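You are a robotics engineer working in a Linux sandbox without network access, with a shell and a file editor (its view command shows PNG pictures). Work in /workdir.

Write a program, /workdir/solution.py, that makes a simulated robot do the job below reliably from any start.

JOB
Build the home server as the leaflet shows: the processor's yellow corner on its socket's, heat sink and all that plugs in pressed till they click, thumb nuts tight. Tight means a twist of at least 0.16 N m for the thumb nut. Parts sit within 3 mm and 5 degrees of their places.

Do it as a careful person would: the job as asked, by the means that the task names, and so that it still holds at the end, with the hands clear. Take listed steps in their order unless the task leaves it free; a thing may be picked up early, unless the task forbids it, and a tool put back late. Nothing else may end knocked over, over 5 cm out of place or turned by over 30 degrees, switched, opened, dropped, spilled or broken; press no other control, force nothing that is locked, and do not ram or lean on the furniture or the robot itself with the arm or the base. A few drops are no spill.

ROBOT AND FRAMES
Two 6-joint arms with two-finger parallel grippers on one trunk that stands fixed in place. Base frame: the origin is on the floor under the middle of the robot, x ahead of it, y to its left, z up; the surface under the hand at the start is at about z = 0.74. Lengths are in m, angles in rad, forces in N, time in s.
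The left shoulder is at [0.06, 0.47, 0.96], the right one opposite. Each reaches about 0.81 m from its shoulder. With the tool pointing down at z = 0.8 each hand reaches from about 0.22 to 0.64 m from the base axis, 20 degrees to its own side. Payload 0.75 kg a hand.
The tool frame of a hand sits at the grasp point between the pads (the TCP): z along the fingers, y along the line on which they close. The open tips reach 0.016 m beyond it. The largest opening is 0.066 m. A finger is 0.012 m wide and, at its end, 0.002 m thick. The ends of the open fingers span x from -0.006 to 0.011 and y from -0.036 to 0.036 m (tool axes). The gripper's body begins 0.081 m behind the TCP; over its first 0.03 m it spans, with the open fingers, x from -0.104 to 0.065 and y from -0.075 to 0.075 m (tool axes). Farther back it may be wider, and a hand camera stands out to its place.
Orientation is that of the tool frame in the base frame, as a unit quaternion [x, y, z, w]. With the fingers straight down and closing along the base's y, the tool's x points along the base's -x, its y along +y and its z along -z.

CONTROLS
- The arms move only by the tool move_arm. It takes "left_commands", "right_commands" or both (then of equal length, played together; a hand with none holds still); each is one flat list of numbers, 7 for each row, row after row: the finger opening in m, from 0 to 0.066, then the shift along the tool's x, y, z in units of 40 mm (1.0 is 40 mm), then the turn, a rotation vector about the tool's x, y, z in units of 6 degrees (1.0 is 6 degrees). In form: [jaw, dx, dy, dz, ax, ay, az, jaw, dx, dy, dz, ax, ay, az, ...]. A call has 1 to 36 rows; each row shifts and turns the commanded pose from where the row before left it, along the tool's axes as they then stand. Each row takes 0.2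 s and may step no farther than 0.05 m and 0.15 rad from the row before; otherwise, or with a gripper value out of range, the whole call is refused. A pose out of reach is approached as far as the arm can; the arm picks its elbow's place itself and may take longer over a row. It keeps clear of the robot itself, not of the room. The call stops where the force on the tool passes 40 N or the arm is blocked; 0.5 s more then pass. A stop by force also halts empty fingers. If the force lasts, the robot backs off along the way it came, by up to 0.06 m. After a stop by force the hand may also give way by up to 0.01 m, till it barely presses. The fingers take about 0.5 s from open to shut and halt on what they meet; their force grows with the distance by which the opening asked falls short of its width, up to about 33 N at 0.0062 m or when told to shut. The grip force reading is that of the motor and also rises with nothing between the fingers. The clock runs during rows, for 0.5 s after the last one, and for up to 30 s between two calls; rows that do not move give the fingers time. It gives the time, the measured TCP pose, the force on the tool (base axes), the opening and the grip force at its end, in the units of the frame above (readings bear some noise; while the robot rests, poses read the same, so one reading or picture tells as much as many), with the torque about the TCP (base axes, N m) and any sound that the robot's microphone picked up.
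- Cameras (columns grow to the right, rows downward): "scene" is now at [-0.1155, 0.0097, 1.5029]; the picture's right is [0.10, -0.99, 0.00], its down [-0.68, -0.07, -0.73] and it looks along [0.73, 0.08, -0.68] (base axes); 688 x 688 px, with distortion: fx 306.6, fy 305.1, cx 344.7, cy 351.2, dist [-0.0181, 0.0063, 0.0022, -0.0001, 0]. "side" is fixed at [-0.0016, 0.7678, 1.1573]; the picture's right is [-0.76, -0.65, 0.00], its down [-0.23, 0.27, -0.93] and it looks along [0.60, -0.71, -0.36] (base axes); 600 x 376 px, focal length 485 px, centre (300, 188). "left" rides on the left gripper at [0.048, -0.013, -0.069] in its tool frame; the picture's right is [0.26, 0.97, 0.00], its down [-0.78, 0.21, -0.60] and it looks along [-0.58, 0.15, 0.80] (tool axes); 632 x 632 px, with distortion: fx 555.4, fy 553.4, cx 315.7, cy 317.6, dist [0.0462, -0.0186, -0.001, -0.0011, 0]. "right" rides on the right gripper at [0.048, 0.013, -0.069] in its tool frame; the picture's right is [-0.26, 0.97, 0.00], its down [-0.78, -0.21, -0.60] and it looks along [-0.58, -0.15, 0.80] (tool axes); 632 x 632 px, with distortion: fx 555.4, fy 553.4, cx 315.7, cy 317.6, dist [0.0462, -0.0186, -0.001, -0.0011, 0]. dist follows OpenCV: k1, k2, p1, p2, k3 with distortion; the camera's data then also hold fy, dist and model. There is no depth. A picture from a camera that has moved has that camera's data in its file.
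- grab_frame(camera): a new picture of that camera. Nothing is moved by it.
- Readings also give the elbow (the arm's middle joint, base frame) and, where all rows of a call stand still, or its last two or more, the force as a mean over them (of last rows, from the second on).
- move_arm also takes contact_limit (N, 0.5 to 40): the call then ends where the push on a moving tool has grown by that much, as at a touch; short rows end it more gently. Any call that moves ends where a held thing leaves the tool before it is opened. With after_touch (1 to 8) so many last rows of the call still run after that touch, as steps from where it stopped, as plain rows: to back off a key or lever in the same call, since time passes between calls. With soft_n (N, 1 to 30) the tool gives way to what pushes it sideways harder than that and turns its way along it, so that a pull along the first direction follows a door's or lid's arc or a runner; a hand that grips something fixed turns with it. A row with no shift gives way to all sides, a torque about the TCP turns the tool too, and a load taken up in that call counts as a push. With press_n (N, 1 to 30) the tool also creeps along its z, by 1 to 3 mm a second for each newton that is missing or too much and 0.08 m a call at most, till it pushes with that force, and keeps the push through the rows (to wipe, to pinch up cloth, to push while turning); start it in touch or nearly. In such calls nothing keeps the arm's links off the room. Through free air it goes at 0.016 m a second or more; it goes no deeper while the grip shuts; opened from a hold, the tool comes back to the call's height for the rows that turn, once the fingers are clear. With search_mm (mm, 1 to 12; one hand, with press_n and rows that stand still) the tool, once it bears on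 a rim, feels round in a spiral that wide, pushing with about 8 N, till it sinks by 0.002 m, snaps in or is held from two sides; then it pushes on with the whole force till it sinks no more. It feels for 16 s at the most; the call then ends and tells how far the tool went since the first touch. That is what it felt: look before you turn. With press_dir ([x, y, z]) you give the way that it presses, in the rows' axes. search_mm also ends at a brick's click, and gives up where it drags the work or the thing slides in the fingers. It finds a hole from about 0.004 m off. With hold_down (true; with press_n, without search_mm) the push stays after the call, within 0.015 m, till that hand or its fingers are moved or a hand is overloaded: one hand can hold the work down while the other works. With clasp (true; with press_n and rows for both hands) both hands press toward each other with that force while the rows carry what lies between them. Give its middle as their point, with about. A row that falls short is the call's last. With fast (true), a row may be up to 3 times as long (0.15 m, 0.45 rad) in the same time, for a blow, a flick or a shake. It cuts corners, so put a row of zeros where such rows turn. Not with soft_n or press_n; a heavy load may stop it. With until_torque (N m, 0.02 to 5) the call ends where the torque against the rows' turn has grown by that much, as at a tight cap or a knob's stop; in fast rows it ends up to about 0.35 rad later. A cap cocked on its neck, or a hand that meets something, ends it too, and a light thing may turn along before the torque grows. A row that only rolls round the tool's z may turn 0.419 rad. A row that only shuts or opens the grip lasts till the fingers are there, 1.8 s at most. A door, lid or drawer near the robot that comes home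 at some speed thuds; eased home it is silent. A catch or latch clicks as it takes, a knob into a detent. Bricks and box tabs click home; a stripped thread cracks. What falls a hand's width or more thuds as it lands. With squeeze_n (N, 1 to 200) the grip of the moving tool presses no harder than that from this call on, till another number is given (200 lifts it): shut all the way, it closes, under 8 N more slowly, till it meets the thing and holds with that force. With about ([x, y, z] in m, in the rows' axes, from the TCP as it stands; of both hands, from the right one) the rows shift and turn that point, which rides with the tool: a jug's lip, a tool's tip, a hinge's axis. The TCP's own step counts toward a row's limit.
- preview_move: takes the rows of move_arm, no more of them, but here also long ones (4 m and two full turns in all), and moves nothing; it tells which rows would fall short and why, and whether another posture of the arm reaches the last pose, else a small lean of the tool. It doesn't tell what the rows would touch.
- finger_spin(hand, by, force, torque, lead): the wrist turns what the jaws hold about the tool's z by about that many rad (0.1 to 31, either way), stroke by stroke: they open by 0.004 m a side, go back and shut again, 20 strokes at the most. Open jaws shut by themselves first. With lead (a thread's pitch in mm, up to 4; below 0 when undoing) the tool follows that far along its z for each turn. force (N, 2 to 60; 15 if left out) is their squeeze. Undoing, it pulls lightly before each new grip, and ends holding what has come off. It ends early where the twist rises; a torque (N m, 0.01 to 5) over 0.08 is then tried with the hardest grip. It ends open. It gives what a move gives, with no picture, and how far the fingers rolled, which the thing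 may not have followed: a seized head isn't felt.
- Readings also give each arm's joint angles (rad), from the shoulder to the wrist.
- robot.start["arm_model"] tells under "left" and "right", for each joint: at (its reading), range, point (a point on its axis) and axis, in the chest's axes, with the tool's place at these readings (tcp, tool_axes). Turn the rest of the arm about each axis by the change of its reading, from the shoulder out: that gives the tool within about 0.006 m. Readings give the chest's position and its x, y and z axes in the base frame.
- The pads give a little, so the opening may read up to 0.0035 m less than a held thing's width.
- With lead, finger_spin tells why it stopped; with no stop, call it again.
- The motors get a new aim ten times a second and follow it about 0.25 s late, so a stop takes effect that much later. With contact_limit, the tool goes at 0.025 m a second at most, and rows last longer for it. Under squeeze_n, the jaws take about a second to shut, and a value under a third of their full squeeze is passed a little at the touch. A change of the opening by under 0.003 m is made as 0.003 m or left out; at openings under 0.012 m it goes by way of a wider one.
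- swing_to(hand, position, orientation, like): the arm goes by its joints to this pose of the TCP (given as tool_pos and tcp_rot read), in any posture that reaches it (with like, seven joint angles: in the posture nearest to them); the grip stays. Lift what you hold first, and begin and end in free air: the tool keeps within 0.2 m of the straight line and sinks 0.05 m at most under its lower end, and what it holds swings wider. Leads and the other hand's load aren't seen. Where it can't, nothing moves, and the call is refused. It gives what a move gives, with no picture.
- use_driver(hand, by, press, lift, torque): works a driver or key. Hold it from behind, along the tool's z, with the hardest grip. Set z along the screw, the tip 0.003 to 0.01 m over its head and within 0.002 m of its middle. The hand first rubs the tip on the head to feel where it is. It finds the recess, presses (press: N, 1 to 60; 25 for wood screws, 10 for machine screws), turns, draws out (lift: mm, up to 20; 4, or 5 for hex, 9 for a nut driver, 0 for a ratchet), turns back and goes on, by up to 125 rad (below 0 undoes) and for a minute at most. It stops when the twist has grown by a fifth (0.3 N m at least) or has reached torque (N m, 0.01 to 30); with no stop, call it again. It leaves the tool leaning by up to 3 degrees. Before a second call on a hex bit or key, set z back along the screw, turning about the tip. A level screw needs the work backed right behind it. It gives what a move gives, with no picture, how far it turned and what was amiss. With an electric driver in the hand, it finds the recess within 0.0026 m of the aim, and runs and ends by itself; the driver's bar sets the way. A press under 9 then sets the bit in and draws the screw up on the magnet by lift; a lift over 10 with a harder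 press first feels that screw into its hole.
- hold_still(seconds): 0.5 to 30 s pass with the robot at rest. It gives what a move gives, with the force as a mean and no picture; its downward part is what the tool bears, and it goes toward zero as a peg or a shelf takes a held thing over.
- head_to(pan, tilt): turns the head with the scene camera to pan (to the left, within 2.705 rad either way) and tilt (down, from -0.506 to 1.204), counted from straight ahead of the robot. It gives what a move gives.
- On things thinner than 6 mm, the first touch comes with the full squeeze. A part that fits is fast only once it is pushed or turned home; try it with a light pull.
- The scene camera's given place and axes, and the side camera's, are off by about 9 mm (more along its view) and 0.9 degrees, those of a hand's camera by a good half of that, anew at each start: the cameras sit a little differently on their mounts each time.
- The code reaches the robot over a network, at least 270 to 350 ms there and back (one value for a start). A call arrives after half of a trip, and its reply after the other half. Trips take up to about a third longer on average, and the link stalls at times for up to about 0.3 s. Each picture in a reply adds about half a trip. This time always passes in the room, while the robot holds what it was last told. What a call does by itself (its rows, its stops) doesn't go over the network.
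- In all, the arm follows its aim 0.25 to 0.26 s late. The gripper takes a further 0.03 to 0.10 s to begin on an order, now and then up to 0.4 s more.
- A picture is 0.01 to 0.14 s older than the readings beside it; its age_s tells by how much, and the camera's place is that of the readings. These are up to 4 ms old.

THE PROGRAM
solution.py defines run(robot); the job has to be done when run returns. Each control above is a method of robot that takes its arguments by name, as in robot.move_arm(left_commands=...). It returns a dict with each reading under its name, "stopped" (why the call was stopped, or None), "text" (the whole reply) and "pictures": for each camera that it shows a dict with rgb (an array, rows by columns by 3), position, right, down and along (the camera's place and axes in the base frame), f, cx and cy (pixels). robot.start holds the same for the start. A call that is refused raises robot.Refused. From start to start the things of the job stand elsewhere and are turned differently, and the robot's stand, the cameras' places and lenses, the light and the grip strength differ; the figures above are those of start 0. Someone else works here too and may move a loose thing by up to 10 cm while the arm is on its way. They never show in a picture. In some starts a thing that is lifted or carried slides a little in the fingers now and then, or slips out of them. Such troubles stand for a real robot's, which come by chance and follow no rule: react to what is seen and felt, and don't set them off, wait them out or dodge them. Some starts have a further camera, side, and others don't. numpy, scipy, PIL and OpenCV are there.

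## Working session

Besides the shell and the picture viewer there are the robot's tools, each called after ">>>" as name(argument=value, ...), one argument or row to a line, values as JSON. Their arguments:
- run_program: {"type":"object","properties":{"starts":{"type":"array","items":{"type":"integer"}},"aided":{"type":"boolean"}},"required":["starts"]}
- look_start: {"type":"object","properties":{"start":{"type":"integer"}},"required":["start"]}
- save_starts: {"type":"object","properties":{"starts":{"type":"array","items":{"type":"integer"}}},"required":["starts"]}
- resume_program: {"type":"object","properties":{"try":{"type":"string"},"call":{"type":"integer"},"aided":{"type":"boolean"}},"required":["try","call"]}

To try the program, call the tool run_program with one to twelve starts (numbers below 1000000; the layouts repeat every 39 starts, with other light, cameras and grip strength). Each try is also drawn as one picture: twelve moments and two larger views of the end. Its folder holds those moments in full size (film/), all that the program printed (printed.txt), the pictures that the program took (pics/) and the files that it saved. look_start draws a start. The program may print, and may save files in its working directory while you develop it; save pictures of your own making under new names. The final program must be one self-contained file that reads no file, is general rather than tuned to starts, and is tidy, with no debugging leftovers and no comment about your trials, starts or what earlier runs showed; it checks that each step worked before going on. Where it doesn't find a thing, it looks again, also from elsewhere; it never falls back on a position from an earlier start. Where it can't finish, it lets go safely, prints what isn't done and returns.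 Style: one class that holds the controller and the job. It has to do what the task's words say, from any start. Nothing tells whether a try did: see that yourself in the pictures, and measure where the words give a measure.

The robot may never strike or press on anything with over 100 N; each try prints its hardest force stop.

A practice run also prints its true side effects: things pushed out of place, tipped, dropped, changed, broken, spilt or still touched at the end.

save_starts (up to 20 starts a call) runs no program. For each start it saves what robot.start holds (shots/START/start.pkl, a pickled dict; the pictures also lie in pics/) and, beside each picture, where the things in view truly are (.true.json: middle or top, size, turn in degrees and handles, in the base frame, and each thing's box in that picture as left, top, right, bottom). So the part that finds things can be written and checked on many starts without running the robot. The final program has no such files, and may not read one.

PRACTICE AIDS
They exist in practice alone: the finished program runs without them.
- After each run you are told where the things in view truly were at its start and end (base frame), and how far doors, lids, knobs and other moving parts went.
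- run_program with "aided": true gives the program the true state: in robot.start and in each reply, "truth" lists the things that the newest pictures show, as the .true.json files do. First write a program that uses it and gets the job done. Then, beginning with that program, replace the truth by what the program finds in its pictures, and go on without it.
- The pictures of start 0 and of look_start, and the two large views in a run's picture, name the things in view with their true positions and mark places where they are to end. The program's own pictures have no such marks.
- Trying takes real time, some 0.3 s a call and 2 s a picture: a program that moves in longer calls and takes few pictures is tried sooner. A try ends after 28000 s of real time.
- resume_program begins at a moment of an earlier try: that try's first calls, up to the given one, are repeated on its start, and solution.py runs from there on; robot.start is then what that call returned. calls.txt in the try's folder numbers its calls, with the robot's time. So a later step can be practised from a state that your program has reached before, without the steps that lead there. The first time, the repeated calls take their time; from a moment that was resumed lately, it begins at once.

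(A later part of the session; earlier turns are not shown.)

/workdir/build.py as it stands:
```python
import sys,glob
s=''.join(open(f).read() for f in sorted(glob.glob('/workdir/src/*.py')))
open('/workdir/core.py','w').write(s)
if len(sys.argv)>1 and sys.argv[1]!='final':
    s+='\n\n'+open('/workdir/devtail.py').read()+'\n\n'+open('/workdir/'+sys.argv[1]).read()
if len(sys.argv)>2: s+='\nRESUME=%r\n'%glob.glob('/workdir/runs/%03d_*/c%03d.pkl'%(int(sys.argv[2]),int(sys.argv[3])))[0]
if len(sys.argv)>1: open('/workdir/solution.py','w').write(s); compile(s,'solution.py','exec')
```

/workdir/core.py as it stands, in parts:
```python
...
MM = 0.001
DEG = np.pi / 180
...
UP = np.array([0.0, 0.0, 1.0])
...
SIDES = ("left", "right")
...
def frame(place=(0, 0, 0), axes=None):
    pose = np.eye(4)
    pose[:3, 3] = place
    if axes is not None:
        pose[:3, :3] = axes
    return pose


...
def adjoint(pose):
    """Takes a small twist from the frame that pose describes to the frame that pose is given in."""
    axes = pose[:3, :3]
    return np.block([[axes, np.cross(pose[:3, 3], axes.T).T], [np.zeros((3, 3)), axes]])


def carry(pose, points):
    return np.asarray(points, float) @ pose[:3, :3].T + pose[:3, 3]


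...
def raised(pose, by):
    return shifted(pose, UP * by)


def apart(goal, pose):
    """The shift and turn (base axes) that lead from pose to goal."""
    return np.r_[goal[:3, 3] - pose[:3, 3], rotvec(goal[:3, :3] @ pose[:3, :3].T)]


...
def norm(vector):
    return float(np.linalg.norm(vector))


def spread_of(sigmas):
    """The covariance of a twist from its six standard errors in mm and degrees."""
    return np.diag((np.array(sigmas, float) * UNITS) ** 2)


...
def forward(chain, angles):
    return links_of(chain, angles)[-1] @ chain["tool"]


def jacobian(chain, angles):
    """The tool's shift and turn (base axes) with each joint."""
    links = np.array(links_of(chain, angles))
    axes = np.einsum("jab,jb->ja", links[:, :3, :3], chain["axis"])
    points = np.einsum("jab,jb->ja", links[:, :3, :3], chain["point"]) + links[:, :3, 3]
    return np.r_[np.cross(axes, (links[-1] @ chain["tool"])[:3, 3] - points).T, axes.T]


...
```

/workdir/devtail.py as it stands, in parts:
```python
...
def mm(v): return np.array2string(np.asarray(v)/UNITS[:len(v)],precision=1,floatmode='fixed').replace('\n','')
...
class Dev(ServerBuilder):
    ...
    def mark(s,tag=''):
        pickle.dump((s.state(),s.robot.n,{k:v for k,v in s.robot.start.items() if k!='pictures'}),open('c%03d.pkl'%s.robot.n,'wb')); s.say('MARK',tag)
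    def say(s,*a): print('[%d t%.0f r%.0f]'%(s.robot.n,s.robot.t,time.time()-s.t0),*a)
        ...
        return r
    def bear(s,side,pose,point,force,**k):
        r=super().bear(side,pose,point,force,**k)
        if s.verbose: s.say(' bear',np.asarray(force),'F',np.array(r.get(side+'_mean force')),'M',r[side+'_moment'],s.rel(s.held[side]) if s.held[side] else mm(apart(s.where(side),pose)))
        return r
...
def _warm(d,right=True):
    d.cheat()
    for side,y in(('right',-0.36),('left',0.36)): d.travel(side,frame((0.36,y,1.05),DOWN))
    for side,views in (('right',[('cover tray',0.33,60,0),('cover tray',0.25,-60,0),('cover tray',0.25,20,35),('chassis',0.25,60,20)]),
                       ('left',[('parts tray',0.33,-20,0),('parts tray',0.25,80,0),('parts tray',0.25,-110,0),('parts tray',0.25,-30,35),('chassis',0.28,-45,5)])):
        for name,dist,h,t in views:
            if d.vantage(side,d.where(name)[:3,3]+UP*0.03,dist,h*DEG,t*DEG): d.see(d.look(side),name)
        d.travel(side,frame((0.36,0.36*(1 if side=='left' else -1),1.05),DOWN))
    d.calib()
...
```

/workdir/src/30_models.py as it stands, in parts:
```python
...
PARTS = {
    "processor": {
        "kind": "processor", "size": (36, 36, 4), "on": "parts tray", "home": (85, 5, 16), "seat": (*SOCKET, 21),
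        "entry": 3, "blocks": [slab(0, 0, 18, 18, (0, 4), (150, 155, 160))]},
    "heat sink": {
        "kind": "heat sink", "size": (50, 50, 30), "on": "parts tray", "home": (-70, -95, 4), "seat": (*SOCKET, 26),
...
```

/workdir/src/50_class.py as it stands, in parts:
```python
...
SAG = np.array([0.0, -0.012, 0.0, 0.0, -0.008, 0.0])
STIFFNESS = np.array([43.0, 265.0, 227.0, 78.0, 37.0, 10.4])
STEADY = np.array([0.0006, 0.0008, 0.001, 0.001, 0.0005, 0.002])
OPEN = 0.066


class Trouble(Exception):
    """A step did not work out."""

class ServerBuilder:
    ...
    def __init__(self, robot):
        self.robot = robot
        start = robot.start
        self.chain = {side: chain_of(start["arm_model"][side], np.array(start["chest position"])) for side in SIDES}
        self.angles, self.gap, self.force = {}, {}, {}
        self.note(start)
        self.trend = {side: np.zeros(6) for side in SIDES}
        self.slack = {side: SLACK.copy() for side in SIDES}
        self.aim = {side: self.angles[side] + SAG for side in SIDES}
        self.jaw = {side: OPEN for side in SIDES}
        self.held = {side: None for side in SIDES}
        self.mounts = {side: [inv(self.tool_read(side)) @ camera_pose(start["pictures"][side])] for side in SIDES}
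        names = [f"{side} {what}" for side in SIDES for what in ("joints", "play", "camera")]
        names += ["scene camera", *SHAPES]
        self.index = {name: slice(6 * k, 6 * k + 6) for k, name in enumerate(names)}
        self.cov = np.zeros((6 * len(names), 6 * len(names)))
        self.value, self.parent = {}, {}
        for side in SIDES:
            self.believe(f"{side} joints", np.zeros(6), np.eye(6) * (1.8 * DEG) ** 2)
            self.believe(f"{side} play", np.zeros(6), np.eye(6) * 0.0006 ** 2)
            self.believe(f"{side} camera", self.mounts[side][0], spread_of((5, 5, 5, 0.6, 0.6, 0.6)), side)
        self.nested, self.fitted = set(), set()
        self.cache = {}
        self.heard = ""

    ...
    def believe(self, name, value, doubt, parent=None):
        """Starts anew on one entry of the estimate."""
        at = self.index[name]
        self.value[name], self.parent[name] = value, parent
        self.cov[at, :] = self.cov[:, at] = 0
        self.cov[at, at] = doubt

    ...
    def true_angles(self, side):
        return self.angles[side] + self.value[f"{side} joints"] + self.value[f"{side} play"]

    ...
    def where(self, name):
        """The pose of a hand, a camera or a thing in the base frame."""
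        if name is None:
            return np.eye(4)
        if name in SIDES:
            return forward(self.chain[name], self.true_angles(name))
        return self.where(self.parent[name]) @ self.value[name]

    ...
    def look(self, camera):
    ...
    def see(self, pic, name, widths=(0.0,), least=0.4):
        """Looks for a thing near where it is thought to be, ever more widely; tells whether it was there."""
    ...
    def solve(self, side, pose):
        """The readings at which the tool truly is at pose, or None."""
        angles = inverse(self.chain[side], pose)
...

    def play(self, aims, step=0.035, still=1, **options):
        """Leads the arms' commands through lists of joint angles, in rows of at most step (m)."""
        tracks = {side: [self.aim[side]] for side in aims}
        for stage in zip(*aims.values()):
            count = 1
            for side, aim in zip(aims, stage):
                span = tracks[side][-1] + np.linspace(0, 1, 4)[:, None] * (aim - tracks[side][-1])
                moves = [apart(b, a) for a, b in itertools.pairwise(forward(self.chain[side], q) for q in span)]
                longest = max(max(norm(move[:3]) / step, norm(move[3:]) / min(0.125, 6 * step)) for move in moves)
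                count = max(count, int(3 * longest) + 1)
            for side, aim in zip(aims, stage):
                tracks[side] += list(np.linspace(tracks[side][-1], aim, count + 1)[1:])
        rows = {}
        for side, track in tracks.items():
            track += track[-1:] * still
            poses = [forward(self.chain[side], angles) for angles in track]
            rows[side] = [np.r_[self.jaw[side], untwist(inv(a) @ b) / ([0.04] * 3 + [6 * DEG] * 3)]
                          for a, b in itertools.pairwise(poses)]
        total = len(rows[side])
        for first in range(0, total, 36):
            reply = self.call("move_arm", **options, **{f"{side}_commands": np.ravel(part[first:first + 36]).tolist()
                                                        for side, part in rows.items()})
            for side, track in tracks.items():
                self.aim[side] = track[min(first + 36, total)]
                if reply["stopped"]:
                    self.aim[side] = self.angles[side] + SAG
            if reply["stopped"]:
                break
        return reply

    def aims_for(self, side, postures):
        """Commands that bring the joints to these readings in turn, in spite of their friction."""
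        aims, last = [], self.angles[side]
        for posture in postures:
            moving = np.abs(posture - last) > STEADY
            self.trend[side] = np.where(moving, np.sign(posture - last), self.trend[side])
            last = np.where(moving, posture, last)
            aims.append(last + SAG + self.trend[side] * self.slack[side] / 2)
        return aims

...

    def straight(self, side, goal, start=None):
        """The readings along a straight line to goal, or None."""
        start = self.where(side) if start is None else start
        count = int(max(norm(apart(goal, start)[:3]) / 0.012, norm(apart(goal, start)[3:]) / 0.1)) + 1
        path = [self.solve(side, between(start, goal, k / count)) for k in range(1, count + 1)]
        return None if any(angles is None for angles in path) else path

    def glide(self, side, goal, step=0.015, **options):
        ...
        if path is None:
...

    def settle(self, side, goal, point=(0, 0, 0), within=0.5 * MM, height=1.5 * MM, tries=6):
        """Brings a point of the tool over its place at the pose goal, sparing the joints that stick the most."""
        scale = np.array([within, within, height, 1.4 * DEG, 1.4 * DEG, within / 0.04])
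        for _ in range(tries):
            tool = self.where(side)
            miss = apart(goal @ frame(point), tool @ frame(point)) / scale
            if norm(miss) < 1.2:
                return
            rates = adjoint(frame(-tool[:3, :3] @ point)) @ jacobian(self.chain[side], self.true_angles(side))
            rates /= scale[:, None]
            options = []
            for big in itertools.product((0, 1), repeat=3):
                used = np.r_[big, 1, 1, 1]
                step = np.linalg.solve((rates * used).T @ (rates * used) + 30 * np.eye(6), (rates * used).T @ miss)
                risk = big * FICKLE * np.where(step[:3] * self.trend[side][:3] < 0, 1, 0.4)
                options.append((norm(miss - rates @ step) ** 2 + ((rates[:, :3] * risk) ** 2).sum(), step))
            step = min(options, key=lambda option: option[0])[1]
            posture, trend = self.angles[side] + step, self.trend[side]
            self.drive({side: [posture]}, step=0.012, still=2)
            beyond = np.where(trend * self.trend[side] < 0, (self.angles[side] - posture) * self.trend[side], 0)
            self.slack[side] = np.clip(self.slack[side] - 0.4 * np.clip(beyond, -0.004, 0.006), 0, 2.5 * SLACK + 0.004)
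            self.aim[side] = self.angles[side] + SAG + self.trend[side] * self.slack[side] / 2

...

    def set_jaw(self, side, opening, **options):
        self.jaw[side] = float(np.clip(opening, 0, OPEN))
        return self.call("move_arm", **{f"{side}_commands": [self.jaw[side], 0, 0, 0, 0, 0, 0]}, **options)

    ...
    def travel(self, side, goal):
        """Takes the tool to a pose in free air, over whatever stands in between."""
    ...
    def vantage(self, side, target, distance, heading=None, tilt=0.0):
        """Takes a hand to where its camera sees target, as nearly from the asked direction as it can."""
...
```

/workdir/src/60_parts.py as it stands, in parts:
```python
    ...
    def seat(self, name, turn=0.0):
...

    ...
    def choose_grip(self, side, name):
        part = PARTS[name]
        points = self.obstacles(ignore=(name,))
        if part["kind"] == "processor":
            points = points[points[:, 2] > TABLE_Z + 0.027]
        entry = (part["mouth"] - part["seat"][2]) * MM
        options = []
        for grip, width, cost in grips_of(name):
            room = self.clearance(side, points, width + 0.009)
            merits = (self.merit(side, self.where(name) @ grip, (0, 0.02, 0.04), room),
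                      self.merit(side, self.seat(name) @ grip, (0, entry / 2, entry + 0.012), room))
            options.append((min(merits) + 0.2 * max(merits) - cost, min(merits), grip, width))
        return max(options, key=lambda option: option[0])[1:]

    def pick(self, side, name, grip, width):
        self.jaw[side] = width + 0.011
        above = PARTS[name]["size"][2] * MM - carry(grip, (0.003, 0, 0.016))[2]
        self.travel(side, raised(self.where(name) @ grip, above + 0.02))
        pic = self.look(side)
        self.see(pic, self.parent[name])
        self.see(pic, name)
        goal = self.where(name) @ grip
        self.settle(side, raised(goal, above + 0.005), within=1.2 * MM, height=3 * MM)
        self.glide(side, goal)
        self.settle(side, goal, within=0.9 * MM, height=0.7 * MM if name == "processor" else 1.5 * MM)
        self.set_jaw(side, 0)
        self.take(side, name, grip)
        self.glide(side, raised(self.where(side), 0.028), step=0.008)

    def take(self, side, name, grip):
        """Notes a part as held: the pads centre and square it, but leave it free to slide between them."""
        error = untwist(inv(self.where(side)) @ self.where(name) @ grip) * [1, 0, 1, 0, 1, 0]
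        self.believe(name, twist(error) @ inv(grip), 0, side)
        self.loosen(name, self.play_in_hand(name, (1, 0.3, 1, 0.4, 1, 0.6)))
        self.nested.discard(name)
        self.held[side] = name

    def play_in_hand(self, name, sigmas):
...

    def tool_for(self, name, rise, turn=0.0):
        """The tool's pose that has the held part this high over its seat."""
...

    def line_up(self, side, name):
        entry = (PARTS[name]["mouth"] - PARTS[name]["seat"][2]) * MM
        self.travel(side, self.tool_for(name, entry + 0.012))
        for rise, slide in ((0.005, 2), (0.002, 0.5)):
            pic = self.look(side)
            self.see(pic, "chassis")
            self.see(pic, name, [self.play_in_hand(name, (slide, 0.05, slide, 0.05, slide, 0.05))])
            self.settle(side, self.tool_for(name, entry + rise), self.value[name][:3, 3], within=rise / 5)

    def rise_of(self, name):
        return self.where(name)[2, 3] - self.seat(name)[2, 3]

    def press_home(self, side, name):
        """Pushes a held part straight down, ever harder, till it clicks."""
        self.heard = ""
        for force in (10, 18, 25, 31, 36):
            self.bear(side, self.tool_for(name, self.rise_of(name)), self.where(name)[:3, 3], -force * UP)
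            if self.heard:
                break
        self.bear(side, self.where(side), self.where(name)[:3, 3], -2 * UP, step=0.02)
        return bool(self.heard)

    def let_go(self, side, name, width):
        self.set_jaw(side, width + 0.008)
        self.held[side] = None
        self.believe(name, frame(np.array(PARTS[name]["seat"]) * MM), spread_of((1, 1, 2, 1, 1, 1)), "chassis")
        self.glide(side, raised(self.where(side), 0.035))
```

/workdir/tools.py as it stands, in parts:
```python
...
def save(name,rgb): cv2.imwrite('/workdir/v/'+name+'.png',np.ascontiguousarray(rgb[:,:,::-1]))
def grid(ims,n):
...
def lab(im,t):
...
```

View /workdir/v/a.png

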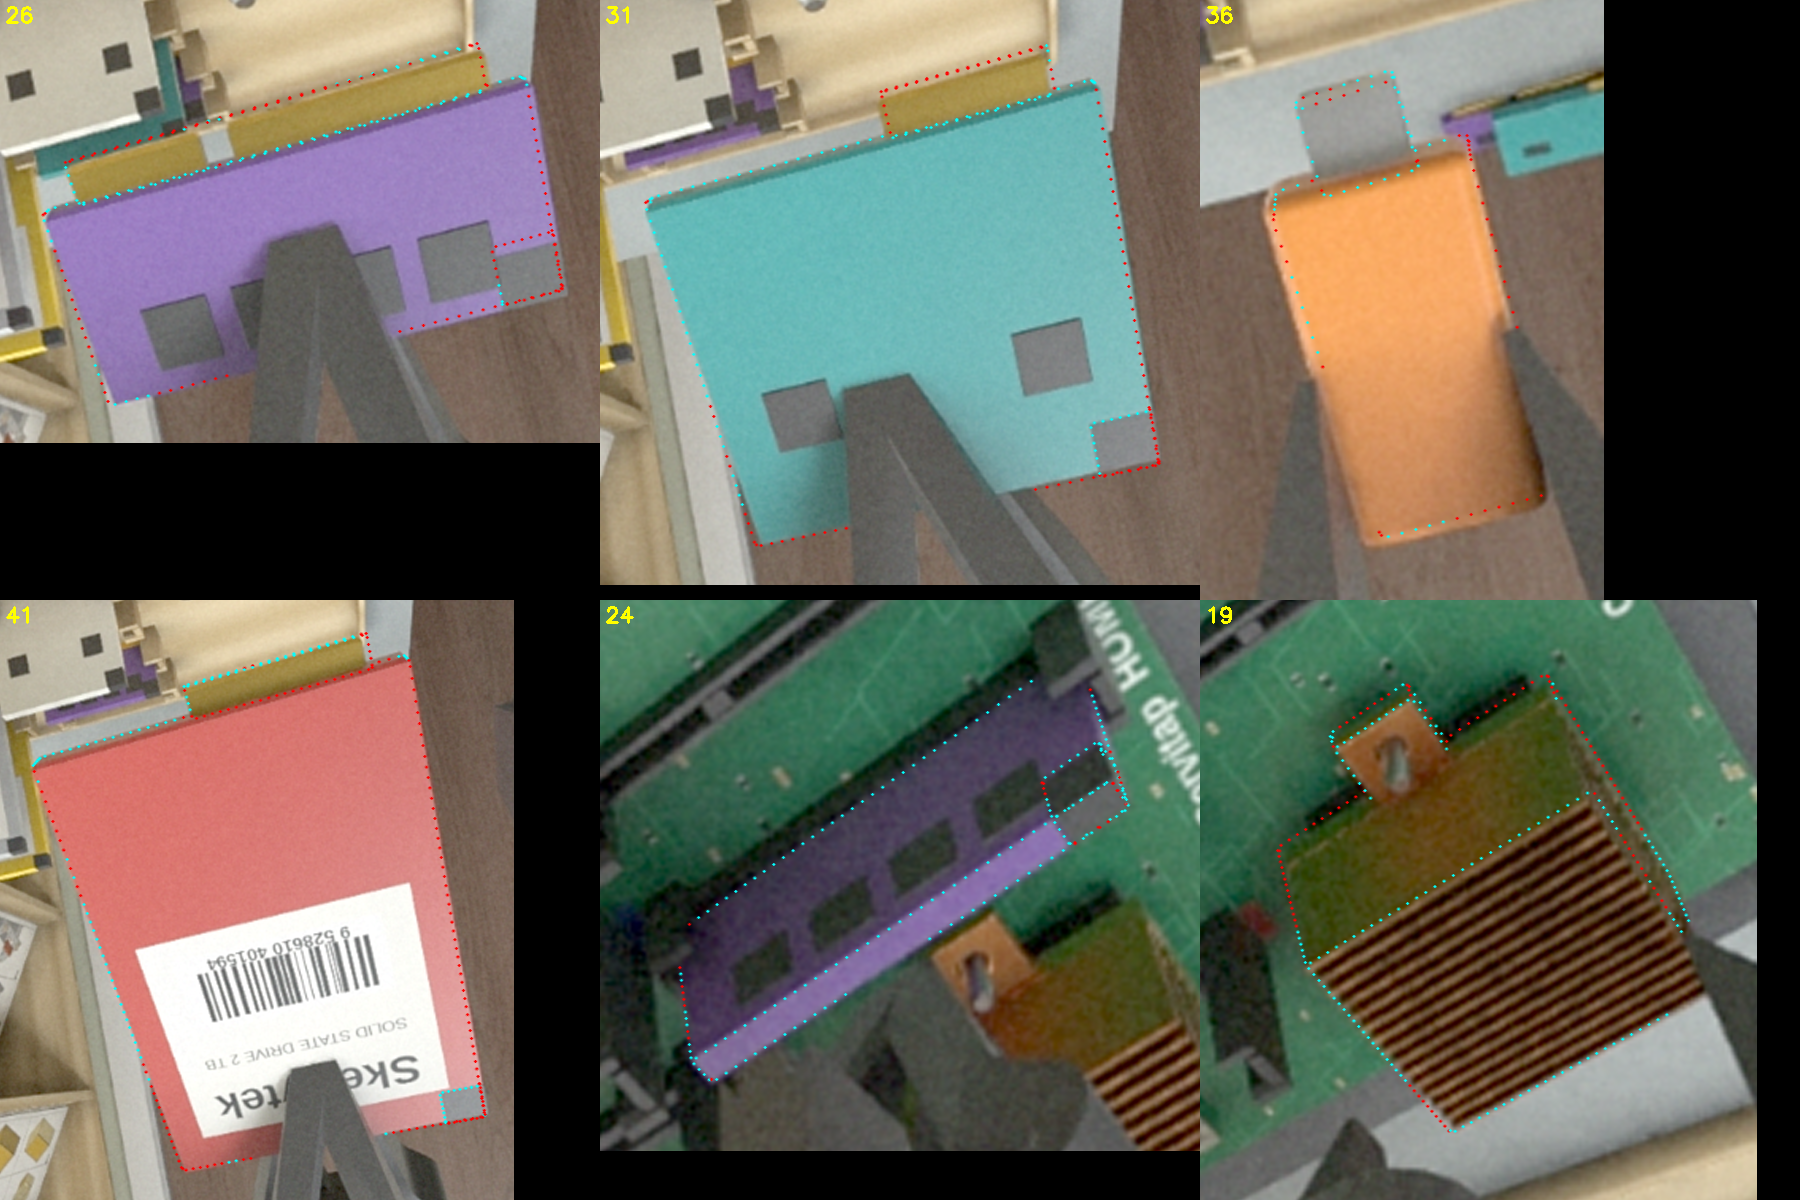

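```bash
cd /workdir && python3 - <<'EOF'
s=open('src/50_class.py').read()
a=s.index("SLACK = "); b=s.index("OPEN = ")
s=s[:a]+'''STIFFNESS = np.array([43.0, 265.0, 227.0, 78.0, 37.0, 10.4])
SAG = np.array([0.0, -0.012, -0.006, 0.0, -0.008, 0.0])
SLACK = np.array([0.008, 0.022, 0.016, 0.004, 0.0, 0.008])
STICKY = np.array([True] * 3 + [False] * 3)
FICKLE = np.array([0.002, 0.004, 0.004])
STEADY = np.array([0.0006, 0.0008, 0.001, 0.002, 0.002, 0.002])
'''+s[b:]
s=s.replace('''        self.aim = {side: self.angles[side] + SAG for side in SIDES}
''','''        self.sag = {side: SAG.copy() for side in SIDES}
        self.asked = dict(self.angles)
        self.aim = {side: self.angles[side] + SAG for side in SIDES}
''')
s=s.replace('''                if reply["stopped"]:
                    self.aim[side] = self.angles[side] + SAG
''','''                if reply["stopped"]:
                    self.aim[side] = self.angles[side] + self.sag[side]
''')
a=s.index("    def aims_for"); b=s.index("    def straight")
s=s[:a]+'''    def lead(self, side, angles):
        """By how much the commands must run ahead of the joints; the shoulder rubs more as the arm reaches out."""
        reach = norm((forward(self.chain[side], angles)[:3, 3] - self.chain[side]["point"][1])[:2])
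        return self.trend[side] * self.slack[side] / 2 * [1, 0.25 + reach / 0.6, 1, 1, 1, 1]

    def aims_for(self, side, postures):
        """Commands that bring the joints to these readings in turn, in spite of their friction."""
        aims, last = [], np.where(STICKY, self.angles[side], self.asked[side])
        for posture in postures:
            moving = np.abs(posture - last) > STEADY
            self.trend[side] = np.where(moving, np.sign(posture - last), self.trend[side])
            last = np.where(moving | ~STICKY, posture, last)
            aims.append(last + self.sag[side] + self.lead(side, last))
        self.asked[side] = last
        return aims

    def drive(self, postures, free=True, **options):
        """Moves the arms through lists of readings; moves that end free of any touch teach sag and friction."""
        before, trends = dict(self.angles), dict(self.trend)
        reply = self.play({side: self.aims_for(side, path) for side, path in postures.items()}, **options)
        for side in postures if free and not reply["stopped"] else ():
            near = norm(self.asked[side] - before[side]) < 0.15
            beyond = (self.angles[side] - self.asked[side]) * self.trend[side]
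            turned = near & STICKY & (trends[side] * self.trend[side] < 0)
            self.slack[side] = np.clip(self.slack[side] - 0.6 * turned * beyond, 0, 2.2 * SLACK)
            sag = self.aim[side] - self.angles[side] - self.lead(side, self.angles[side])
            self.sag[side] = self.sag[side] + np.where(STICKY, 1, 0.4 if near else 0.8) * (sag - self.sag[side])
        return reply

    def learn_friction(self, side):
        """Rocks the big joints to and fro in free air."""
        posture = self.angles[side]
        for way in (1, -1, 1, -1):
            self.drive({side: [posture - way * 0.012 * STICKY]}, still=2)

'''+s[b:]
a=s.index("    def settle"); b=s.index("    def set_jaw")
s=s[:a]+'''    def posture_for(self, side, goal, point, height=1.0 * MM):
        """Readings that put a point of the tool at its place in the pose goal, sparing the joints that stick."""
        scale = np.array([0.5 * MM, 0.5 * MM, height, 0.9 * DEG, 0.9 * DEG, 0.5 * DEG])
        tool = self.where(side)
        miss = apart(goal @ frame(point), tool @ frame(point)) / scale
        rates = adjoint(frame(-tool[:3, :3] @ point)) @ jacobian(self.chain[side], self.true_angles(side))
        rates /= scale[:, None]
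        options = []
        for big in itertools.product((0, 1), repeat=3):
            used = rates * np.r_[big, 1, 1, 1]
            step = np.linalg.solve(used.T @ used + 30 * np.eye(6), used.T @ miss)
            risk = big * FICKLE * np.where(step[:3] * self.trend[side][:3] > 0, 0.35, 1)
            options.append((norm(miss - rates @ step) ** 2 + ((rates[:, :3] * risk) ** 2).sum(), step))
        return self.angles[side] + min(options, key=lambda option: option[0])[1]

    def settle(self, side, goal, point=(0, 0, 0), within=1.0 * MM, height=1.5 * MM, tries=4):
        """Brings a point of the tool to its place in the pose goal, in free air."""
        for _ in range(tries):
            miss = apart(goal @ frame(point), self.where(side) @ frame(point))
            if norm(miss[:2]) < within and abs(miss[2]) < height and norm(miss[3:]) < 1.3 * DEG:
                return
            self.drive({side: [self.posture_for(side, goal, point, height)]}, step=0.012, still=2)

    def bear(self, side, goal, point, forces, **options):
        """Leads the tool to goal and has its point push with each force in turn, by winding up the joints."""
        aim = self.aims_for(side, [self.posture_for(side, goal, point)])[0]
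        rates = jacobian(self.chain[side], self.true_angles(side))
        aims = [aim + rates.T @ np.r_[force, np.cross(goal[:3, :3] @ point, force)] / STIFFNESS for force in forces]
        return self.play({side: aims}, **{"step": 0.012, "still": 2, **options})

    def relax(self, side):
        """Takes the load off a hand where it is."""
        self.trend[side], self.asked[side] = np.zeros(6), self.angles[side]
        self.play({side: [self.angles[side] + self.sag[side]]}, step=0.02)

'''+s[b:]
open('src/50_class.py','w').write(s)

s=open('src/60_parts.py').read()
s=s.replace('entry = (part["mouth"] - part["seat"][2]) * MM','entry = part["entry"] * MM')
a=s.index("    def pick"); b=s.index("    def take")
s=s[:a]+'''    def pick(self, side, name, grip, width):
        self.jaw[side] = width + 0.011
        above = PARTS[name]["size"][2] * MM - carry(grip, (0.003, 0, 0.016))[2]
        self.travel(side, raised(self.where(name) @ grip, above + 0.02))
        pic = self.look(side)
        self.see(pic, self.parent[name])
        self.see(pic, name)
        goal = self.where(name) @ grip
        self.settle(side, raised(goal, above + 0.006), within=2 * MM, height=4 * MM)
        fine = name == "processor"
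        self.glide(side, raised(goal, fine * 0.003))
        self.settle(side, goal, within=1.5 * MM, height=0.7 * MM if fine else 2 * MM)
        self.set_jaw(side, 0)
        self.take(side, name, grip)
        self.glide(side, raised(self.where(side), 0.028), step=0.008)

'''+s[b:]
a=s.index("    def line_up")
s=s[:a]+'''    def rise_of(self, name):
        return self.where(name)[2, 3] - self.seat(name)[2, 3]

    def line_up(self, side, name):
        entry, point = PARTS[name]["entry"] * MM, self.value[name][:3, 3]
        for rise, slide in ((0.006, 2), (0.004, 0.3)):
            pic = self.look(SIDES[1 - SIDES.index(side)])
            self.see(pic, "chassis")
            self.see(pic, name, [self.play_in_hand(name, (slide, 0.05, slide, 0.05, slide, 0.05))])
            pic = self.look(side)
            self.see(pic, "chassis")
            self.see(pic, name)
            self.settle(side, self.tool_for(name, entry + rise), point, within=rise / 4, height=2.5 * MM)

    def push(self, side, name, force, wiggle=0.0):
        """Pushes a held part down its way, with a circling side force of wiggle (N) to free it."""
        forces = [np.array([wiggle * np.cos(a), wiggle * np.sin(a), -force]) for a in np.arange(9) * np.pi / 2]
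        self.bear(side, self.tool_for(name, self.rise_of(name) - 0.002), self.value[name][:3, 3],
                  (forces if wiggle else []) + [-force * UP])

    def enter(self, side, name):
        entry = PARTS[name]["entry"] * MM
        self.bear(side, self.tool_for(name, entry - 0.004), self.value[name][:3, 3], [0 * UP], step=0.004)
        for force, wiggle in ((4, 0), (4, 2)):
            if self.rise_of(name) < max(entry - 0.003, 0.002):
                return True
            self.push(side, name, force, wiggle)
        return self.rise_of(name) < max(entry - 0.003, 0.002)

    def press_home(self, side, name):
        """Pushes a held part straight down, ever harder, till it clicks."""
        self.heard = ""
        for _ in range(4):
            if self.rise_of(name) > 0.009:
                self.bear(side, self.tool_for(name, max(self.rise_of(name) - 0.015, 0.004)), self.value[name][:3, 3], [-3 * UP])
        for force in (10, 18, 25, 30, 35):
            self.push(side, name, force)
            if self.heard:
                break
        return bool(self.heard)

    def let_go(self, side, name, width):
        self.relax(side)
        self.set_jaw(side, width + 0.008)
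        self.held[side] = None
        self.believe(name, frame(np.array(PARTS[name]["seat"]) * MM), spread_of((1, 1, 2, 1, 1, 1)), "chassis")
        self.glide(side, raised(self.where(side), 0.035))

'''
open('src/60_parts.py','w').write(s)
s=open('devtail.py').read()
s=s.replace("def bear(s,side,pose,point,force,**k):\n        r=super().bear(side,pose,point,force,**k)","def bear(s,side,pose,point,force,**k):\n        r=super().bear(side,pose,point,force,**k); force=force[0]")
s=s.replace("        d.travel(side,frame((0.36,0.36*(1","        d.learn_friction(side); print(d.slack[side]*1000)\n        d.travel(side,frame((0.36,0.36*(1")
open('devtail.py','w').write(s)
EOF
cat > e3.py <<'EOF'
def experiment(d):
    if 'RESUME' not in globals():
        d.warm()
        d.vantage('right',d.where('chassis')[:3,3]+UP*0.05,0.30,70*DEG,35*DEG)
    side='left'
    for name in list(PARTS)[:11]:
        if name in d.fitted: continue
        d.mark(name)
        m,grip,w=d.choose_grip(side,name); d.say('==',name,'merit %.2f'%m,'grip',mm(grip[:3,3]),grip[:3,2],grip[:3,0])
        if m<-5: continue
        d.pick(side,name,grip,w); d.st(side,'picked')
        if d.gap[side]<0.001: break
        d.travel(side,d.tool_for(name,PARTS[name]['entry']*MM+0.014))
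        for k in range(3):
            d.line_up(side,name); d.st(side,'lined',name)
            if d.enter(side,name): break
            d.say('NOT IN'); d.glide(side,d.tool_for(name,PARTS[name]['entry']*MM+0.012))
        else: break
        if name!='processor': ok=d.press_home(side,name)
        d.let_go(side,name,w); d.st(side,'left',name)
        for c in('right',):
            p=d.look(c); d.see(p,'chassis'); d.see(p,name); d.st(side,'seen',name)
        d.tr(name)
        d.fitted.add(name); d.nested.add(name)
    d.mark('done'); print(d.slack['left']*1000)
EOF
python3 build.py e3.py
```

```text
(no output)
```

>>> run_program(
  starts=[7],
  aided=true,
)

```text
start 7: the program ran to its end; ended at 193 s after 96 calls; force stops 0; side effects: server sink is still touched; picture: runs/013_start7/film.png
truly, at the start (base frame, m): server chassis middle [0.443, 0.079, 0.81], turned -78.0 degrees; processor middle [0.429, 0.278, 0.758], turned -91.0 degrees; spacer tube middle [0.551, -0.117, 0.803], turned -88.0 degrees; spacer tube middle [0.553, -0.177, 0.803], turned -88.0 degrees; spacer tube middle [0.554, -0.237, 0.803], turned -88.0 degrees; spacer tube middle [0.556, -0.297, 0.803], turned -88.0 degrees; clear cover middle [0.405, -0.211, 0.771], turned -88.0 degrees; heat sink middle [0.331, 0.435, 0.759], turned -91.0 degrees; memory module middle [0.431, 0.458, 0.762], turned -91.0 degrees; memory module middle [0.431, 0.418, 0.762], turned -91.0 degrees; boot stick middle [0.524, 0.277, 0.765], turned -91.0 degrees; network card middle [0.43, 0.378, 0.775], turned -91.0 degrees; controller card middle [0.429, 0.338, 0.777], turned -91.0 degrees; red drive middle [0.525, 0.377, 0.797], turned -91.0 degrees; yellow drive middle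 [0.526, 0.457, 0.797], turned -91.0 degrees; blue drive middle [0.524, 0.337, 0.797], turned -91.0 degrees
truly, at the end (base frame, m): server chassis middle [0.443, 0.079, 0.81], turned -78.0 degrees; processor middle [0.393, 0.122, 0.763], turned -78.0 degrees; spacer tube middle [0.551, -0.117, 0.803], turned -88.0 degrees; spacer tube middle [0.553, -0.177, 0.803], turned -88.0 degrees; spacer tube middle [0.554, -0.237, 0.803], turned -88.0 degrees; spacer tube middle [0.556, -0.297, 0.803], turned -88.0 degrees; clear cover middle [0.405, -0.211, 0.771], turned -88.0 degrees; heat sink middle [0.395, 0.125, 0.798], turned -78.0 degrees; memory module middle [0.431, 0.458, 0.762], turned -91.0 degrees; memory module middle [0.431, 0.418, 0.762], turned -91.0 degrees; boot stick middle [0.524, 0.277, 0.765], turned -91.0 degrees; network card middle [0.43, 0.378, 0.775], turned -91.0 degrees; controller card middle [0.43, 0.338, 0.777], turned -91.0 degrees; red drive middle [0.525, 0.377, 0.797], turned -91.0 degrees; yellow drive middle [0.526, 0.457, 0.797], turned -91.0 degrees; blue drive middle [0.524, 0.337, 0.797], turned -91.0 degrees
79 move [ 0.8 -0.3 -0.2 -0.1 -0.6 -0.1] sd [0.4 0.2 0.3 0.1 0.2 0.1]
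[78 t161 r88]  pic 24 left  chassis share 0.80 count 272 move [ 0.3 -0.1  0.2 -0.0 -0.0 -0.1] sd [0.1 0.0 0.1 0.0 0.0 0.0]
[78 t161 r88]  pic 24 left  heat sink share 0.41 count 53 move [-0.3 -0.1  0.5  0.0 -0.0 -0.0] sd [0.1 0.0 0.1 0.1 0.1 0.1]
[78 t161 r88]  settle 0 [-1.0 -0.4 -1.5  0.3 -0.6 -0.2] -> [-1.0 -0.4 -1.5  0.3 -0.6 -0.2]
[78 t161 r88] lined F [-7.   5.6 -0.2] gap 49.7 [-0.1  0.8 16.5 -0.6 -0.1  0.2]
[79 t164 r90]  bear [0. 0. 0.] F [-8.6  8.5 10.7] M [0.48, 0.29, 0.08] [-0.2  1.0 13.9 -0.7 -0.1  0.2]
[80 t165 r90]  bear [-0. -0. -4.] F [-8.3  7.9  7.4] M [-0.03, 0.08, 0.0] [ 0.0  0.9 14.0 -0.9 -0.3 -0.2]
[81 t170 r93]  bear [ 2.  0. -4.] F [-6.4  5.3  7. ] M [-0.12, -0.02, 0.05] [ 1.5  1.8 14.0 -1.2 -0.6 -0.1]
[81 t170 r93] NOT IN
[83 t171 r95]  pic 25 right chassis share 0.72 count 436 move [ 0.2  0.0  0.0  0.0 -0.0  0.0] sd [0.1 0.1 0.1 0.0 0.0 0.0]
[83 t171 r95]  pic 25 right heat sink share 0.43 count 65 move [ 0.4 -0.5 -0.2 -0.1  0.5 -0.1] sd [0.6 0.3 0.4 0.1 0.3 0.1]
[84 t171 r97]  pic 26 left  chassis share 0.77 count 257 move [ 0.1 -0.3 -0.2 -0.1  0.0 -0.0] sd [0.1 0.0 0.1 0.0 0.0 0.0]
[84 t171 r97]  pic 26 left  heat sink share 0.42 count 55 move [-0.8  0.3  1.8 -0.0 -0.1 -0.1] sd [0.1 0.0 0.1 0.1 0.1 0.1]
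[86 t176 r98]  settle 2 [-2.8 -0.8 -6.1 -0.4 -0.3  0.2] -> [ 1.2  0.1 -0.6  0.8 -0.3  0.2]
[87 t176 r99]  pic 27 right chassis share 0.73 count 429 move [ 0.1  0.1  0.0  0.0 -0.0 -0.0] sd [0.1 0.1 0.1 0.0 0.0 0.0]
[87 t176 r99]  pic 27 right heat sink share 0.53 count 82 move [ 0.7 -0.4 -0.9 -0.0  0.0 -0.0] sd [0.4 0.2 0.3 0.1 0.2 0.1]
[88 t176 r100]  pic 28 left  chassis share 0.80 count 271 move [ 0.1 -0.2 -0.4 -0.0  0.0 -0.0] sd [0.1 0.0 0.1 0.0 0.0 0.0]
[88 t176 r100]  pic 28 left  heat sink share 0.36 count 47 move [-0.3 -0.0 -0.4  0.0 -0.1 -0.0] sd [0.1 0.1 0.1 0.1 0.1 0.1]
[92 t183 r103]  settle 4 [ 1.2  0.5 -2.4  0.7 -0.3  0.2] -> [-0.7 -0.2 -3.2  0.5  0.3 -0.2]
[92 t183 r103] lined F [ 6.7 -5.4 -6.9] gap 49.7 [ 0.2  0.9 18.2  0.2 -0.6  0.2]
[93 t186 r105]  bear [0. 0. 0.] F [-8.  10.4 12.4] M [-0.26, 0.02, -0.1] [ 2.3  1.5 14.4  0.3 -0.9  0.2]
[94 t187 r105]  bear [-0. -0. -4.] F [-3.7  5.4  9.5] M [-0.32, -0.04, -0.15] [ 2.3  1.5 14.4  0.5 -0.7  0.3]
[95 t191 r108]  bear [ 2.  0. -4.] F [ 0.3  0.6 11.1] M [0.06, 0.24, -0.12] [ 1.7  1.3 14.3  0.4 -0.5  0.3]
[95 t191 r108] NOT IN
[96 t193 r109] MARK done
[11.  34.2 12.   4.   0.   8. ]
[96 t193 r109] end
```

```bash
cd /workdir && cat runs/013_start7/printed.txt | cut -c1-170 | sed -n 10,75p; python3 -c "
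from tools import *
save('a',grid([lab(cv2.imread('runs/013_start7/o%03d.jpg'%n)[:,:,::-1],n) for n in (16,17,18,19,20,28)],3))"
```

```text
[25 t63 r32]  pic 9 left  chassis share 0.66 count 486 move [-0.8 -3.5 -0.5 -0.1  0.2 -0.4] sd [0.0 0.0 0.1 0.1 0.1 0.0]
[ 9.2 26.3 12.1  4.   0.   8. ]
left joints [-0.4  0.1 -0.3 -0.1  1.6 -1. ] sd [0.1, 0.15, 0.22, 0.06, 0.13, 0.58] eye [ 43.6 -14.9 -68.0] sd [0.5 0.5 0.5 0.0 0.3 0.5]
right joints [ 0.  -0.1  0.1  0.3 -0.4  2.5] sd [0.09, 0.22, 0.29, 0.08, 0.14, 0.58] eye [ 48.0  12.7 -79.5] sd [0.6 0.6 0.7 0.1 0.3 0.5]
[31 t77 r37] MARK processor
[31 t77 r37] == processor merit -1.18 grip [ 3.0  0.0 16.0] [ 0.  0. -1.] [-1.  0.  0.]
[33 t82 r40]  pic 10 left  parts tray share 0.68 count 63 move [-0.5  0.9 -0.8  0.1  0.1 -0.0] sd [0.1 0.1 0.2 0.1 0.1 0.1]
[33 t82 r40]  pic 10 left  processor share 0.71 count 80 move [-0.0  0.1 -0.3  0.1  0.2 -0.1] sd [0.1 0.0 0.1 0.2 0.2 0.1]
[34 t85 r40]  settle 1 [  3.9  -3.5 -13.9  -0.1  -0.4  -0.1] -> [ 1.1 -0.4  1.3  0.6  0.3  0.1]
[38 t91 r42]  settle 3 [ 0.7 -1.0 -1.6  0.2 -0.2 -0.1] -> [ 0.0  1.1  0.5  0.6 -0.1  0.4]
[40 t95 r45] picked F [-1.6  0.6 -6.4] gap 34.8 
[42 t100 r49]  pic 11 right chassis share 0.70 count 407 move [ 0.7  0.3 -0.6  0.1 -0.1 -0.0] sd [0.1 0.1 0.1 0.0 0.0 0.0]
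[42 t100 r49]  pic 11 right processor share 0.56 count 37 move [ 0.6  0.5 -0.6  0.4  4.9  1.8] sd [1.0 0.5 1.0 0.4 0.6 0.5]
[43 t100 r50]  pic 12 left  chassis share 0.78 count 226 move [-0.5  1.0  0.2  0.3  0.0  0.1] sd [0.0 0.0 0.1 0.1 0.0 0.0]
[43 t100 r50]  pic 12 left  processor share 0.49 count 37 move [-3.1  0.1 -1.5  1.0  0.5 -1.0] sd [0.1 0.1 0.2 0.3 0.4 0.2]
[45 t105 r52]  settle 2 [ 2.5  0.3 -3.5 -5.5 -0.4 -0.9] -> [ 0.2 -0.1 -2.5  0.4  0.2  0.2]
[46 t105 r53]  pic 13 right chassis share 0.70 count 411 move [ 0.2  0.1 -0.3 -0.0 -0.0 -0.1] sd [0.1 0.1 0.1 0.0 0.0 0.0]
[46 t105 r53]  pic 13 right processor share 0.55 count 38 move [ 0.8  0.7 -0.3 -0.0  0.2  0.0] sd [0.5 0.2 0.4 0.3 0.4 0.2]
[47 t105 r54]  pic 14 left  chassis share 0.78 count 236 move [ 0.3  1.0  0.4  0.1 -0.1  0.1] sd [0.0 0.0 0.1 0.0 0.0 0.0]
[47 t105 r54]  pic 14 left  processor share 0.53 count 40 move [-0.7 -0.3  0.1  0.1  0.0 -0.0] sd [0.1 0.1 0.2 0.3 0.3 0.1]
[50 t111 r56]  settle 3 [ 0.2  0.2 -4.2  0.1  0.2  0.1] -> [-0.5  0.0 -2.4  0.6  0.8  0.1]
[50 t111 r56] lined F [ 7.9 -8.5 -5.1] gap 34.8 [ 0.3  0.7  9.3  0.7 -0.7 -0.1]
[51 t113 r57]  bear [0. 0. 0.] F [-6.3  5.9  9.2] M [0.05, -0.17, 0.09] [-0.3  0.3  0.9  0.3 -0.6  0.1]
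[54 t118 r59] left F [-0.1  2.3 -7.2] gap 44.0 [0.0 0.0 0.0 0.0 0.0 0.0]
[55 t118 r60]  pic 15 right chassis share 0.71 count 465 move [ 0.4 -0.1 -0.0 -0.0 -0.0 -0.0] sd [0.1 0.1 0.1 0.0 0.0 0.0]
[55 t118 r60]  pic 15 right processor share 0.89 count 95 move [-0.1 -0.4  0.6  0.1  0.0 -0.1] sd [0.7 0.3 0.7 0.4 0.3 0.4]
[55 t118 r60] seen F [-0.1  2.3 -7.2] gap 44.0 [-0.1 -0.3  0.6  0.1  0.0 -0.1]
   truth processor [0.393, 0.122, 0.763] -78.0 0 in chassis [-52.5 -40.0  23.0]
[55 t118 r60] MARK heat sink
[55 t118 r60] == heat sink merit 0.87 grip [ 3.0  0.0 28.0] [ 0.  0. -1.] [-1.  0.  0.]
[57 t125 r63]  pic 16 left  parts tray share 0.66 count 261 move [ 0.3 -0.2  0.3 -0.0 -0.1  0.1] sd [0.1 0.0 0.1 0.0 0.0 0.0]
[57 t125 r64]  pic 16 left  heat sink share 0.69 count 90 move [-0.1  0.3 -1.5  0.2  0.8  0.1] sd [0.1 0.1 0.1 0.2 0.1 0.1]
[60 t130 r65]  settle 3 [ -2.4  -0.7 -18.5   0.4   0.3   0.4] -> [ 0.2  0.4  1.3  0.9  0.4 -0.3]
[61 t132 r66]  settle 0 [-1.0 -0.3 -1.0  0.0  0.3  0.3] -> [-1.0 -0.3 -1.0  0.0  0.3  0.3]
[63 t136 r68] picked F [ -1.2  -0.7 -10.3] gap 49.7 
[65 t144 r73]  pic 17 right chassis share 0.70 count 418 move [ 0.3 -0.0  0.1 -0.0 -0.0 -0.1] sd [0.1 0.1 0.1 0.0 0.0 0.0]
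[65 t144 r73]  pic 17 right heat sink share 0.55 count 84 move [ 3.8 -2.5  3.6 -0.2 -0.8 -0.2] sd [0.6 0.3 0.4 0.3 0.2 0.3]
[66 t144 r74]  pic 18 left  chassis share 0.77 count 259 move [ 0.3 -1.1 -0.3 -0.1  0.1 -0.1] sd [0.1 0.0 0.1 0.0 0.0 0.0]
[66 t144 r74]  pic 18 left  heat sink share 0.47 count 60 move [-0.4 -0.6  0.8  0.4 -0.0  0.2] sd [0.1 0.1 0.1 0.2 0.1 0.1]
[67 t147 r75]  settle 1 [ 4.6  4.7 -2.3  0.6 -0.6  0.2] -> [ 0.8 -0.2  0.5 -0.6  0.6  0.2]
[68 t147 r76]  pic 19 right chassis share 0.70 count 414 move [ 0.4 -0.1 -0.0 -0.0 -0.0 -0.1] sd [0.1 0.1 0.1 0.0 0.0 0.0]
[68 t147 r76]  pic 19 right heat sink share 0.53 count 81 move [ 0.4 -0.6 -0.6 -0.2 -0.1 -0.1] sd [0.4 0.2 0.3 0.2 0.2 0.1]
[69 t147 r77]  pic 20 left  chassis share 0.83 count 282 move [ 0.1 -0.4 -0.2 -0.1  0.1 -0.1] sd [0.1 0.0 0.1 0.0 0.0 0.0]
[69 t147 r77]  pic 20 left  heat sink share 0.37 count 47 move [-0.4 -0.1  0.4 -0.0  0.1  0.1] sd [0.1 0.1 0.1 0.2 0.1 0.1]
[69 t147 r77]  settle 0 [ 1.0 -0.0 -0.9 -0.6  0.5  0.2] -> [ 1.0 -0.0 -0.9 -0.6  0.5  0.2]
[69 t147 r77] lined F [0.2 0.2 0.9] gap 49.7 [-0.4 -0.7 15.9  0.6  0.4 -0.2]
[70 t150 r78]  bear [0. 0. 0.] F [-7.1  7.2 10.2] M [0.16, 0.14, -0.09] [-1.0 -0.6 13.9  0.6  0.6 -0.3]
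[71 t152 r79]  bear [-0. -0. -4.] F [-0.3  0.4 10.7] M [0.1, 0.23, -0.18] [-0.9 -0.5 13.9  0.6  0.6 -0.2]
[72 t156 r82]  bear [ 2.  0. -4.] F [ 1.5 -2.  10.4] M [0.26, 0.32, 0.0] [-0.1  0.1 13.9  0.7  0.4  0.0]
[72 t156 r82] NOT IN
[74 t157 r83]  pic 21 right chassis share 0.72 count 438 move [ 0.2 -0.1  0.2 -0.0  0.0 -0.1] sd [0.1 0.1 0.1 0.0 0.0 0.0]
[74 t157 r84]  pic 21 right heat sink share 0.44 count 68 move [ 1.0 -0.7  0.2  0.0 -0.3  0.0] sd [0.6 0.3 0.4 0.2 0.3 0.1]
[75 t157 r85]  pic 22 left  chassis share 0.75 count 233 move [ 0.3 -0.5 -0.1 -0.1  0.1 -0.1] sd [0.1 0.0 0.1 0.0 0.0 0.0]
[75 t157 r85]  pic 22 left  heat sink share 0.46 count 60 move [-1.4  0.1 -0.0 -0.0  0.8 -0.0] sd [0.1 0.1 0.1 0.1 0.1 0.1]
[76 t161 r86]  settle 1 [-3.9  0.3 -9.4  0.0  0.5 -0.3] -> [-1.0 -0.6  0.6 -0.4 -0.6 -0.2]
[77 t161 r87]  pic 23 right chassis share 0.70 count 424 move [ 0.2  0.0 -0.1 -0.0 -0.0 -0.1] sd [0.1 0.1 0.1 0.0 0.0 0.0]
[77 t161 r87]  pic 23 right heat sink share 0.51 count 79 move [ 0.8 -0.3 -0.2 -0.1 -0.6 -0.1] sd [0.4 0.2 0.3 0.1 0.2 0.1]
[78 t161 r88]  pic 24 left  chassis share 0.80 count 272 move [ 0.3 -0.1  0.2 -0.0 -0.0 -0.1] sd [0.1 0.0 0.1 0.0 0.0 0.0]
[78 t161 r88]  pic 24 left  heat sink share 0.41 count 53 move [-0.3 -0.1  0.5  0.0 -0.0 -0.0] sd [0.1 0.0 0.1 0.1 0.1 0.1]
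[78 t161 r88]  settle 0 [-1.0 -0.4 -1.5  0.3 -0.6 -0.2] -> [-1.0 -0.4 -1.5  0.3 -0.6 -0.2]
[78 t161 r88] lined F [-7.   5.6 -0.2] gap 49.7 [-0.1  0.8 16.5 -0.6 -0.1  0.2]
[79 t164 r90]  bear [0. 0. 0.] F [-8.6  8.5 10.7] M [0.48, 0.29, 0.08] [-0.2  1.0 13.9 -0.7 -0.1  0.2]
[80 t165 r90]  bear [-0. -0. -4.] F [-8.3  7.9  7.4] M [-0.03, 0.08, 0.0] [ 0.0  0.9 14.0 -0.9 -0.3 -0.2]
[81 t170 r93]  bear [ 2.  0. -4.] F [-6.4  5.3  7. ] M [-0.12, -0.02, 0.05] [ 1.5  1.8 14.0 -1.2 -0.6 -0.1]
[81 t170 r93] NOT IN
[83 t171 r95]  pic 25 right chassis share 0.72 count 436 move [ 0.2  0.0  0.0  0.0 -0.0  0.0] sd [0.1 0.1 0.1 0.0 0.0 0.0]
```

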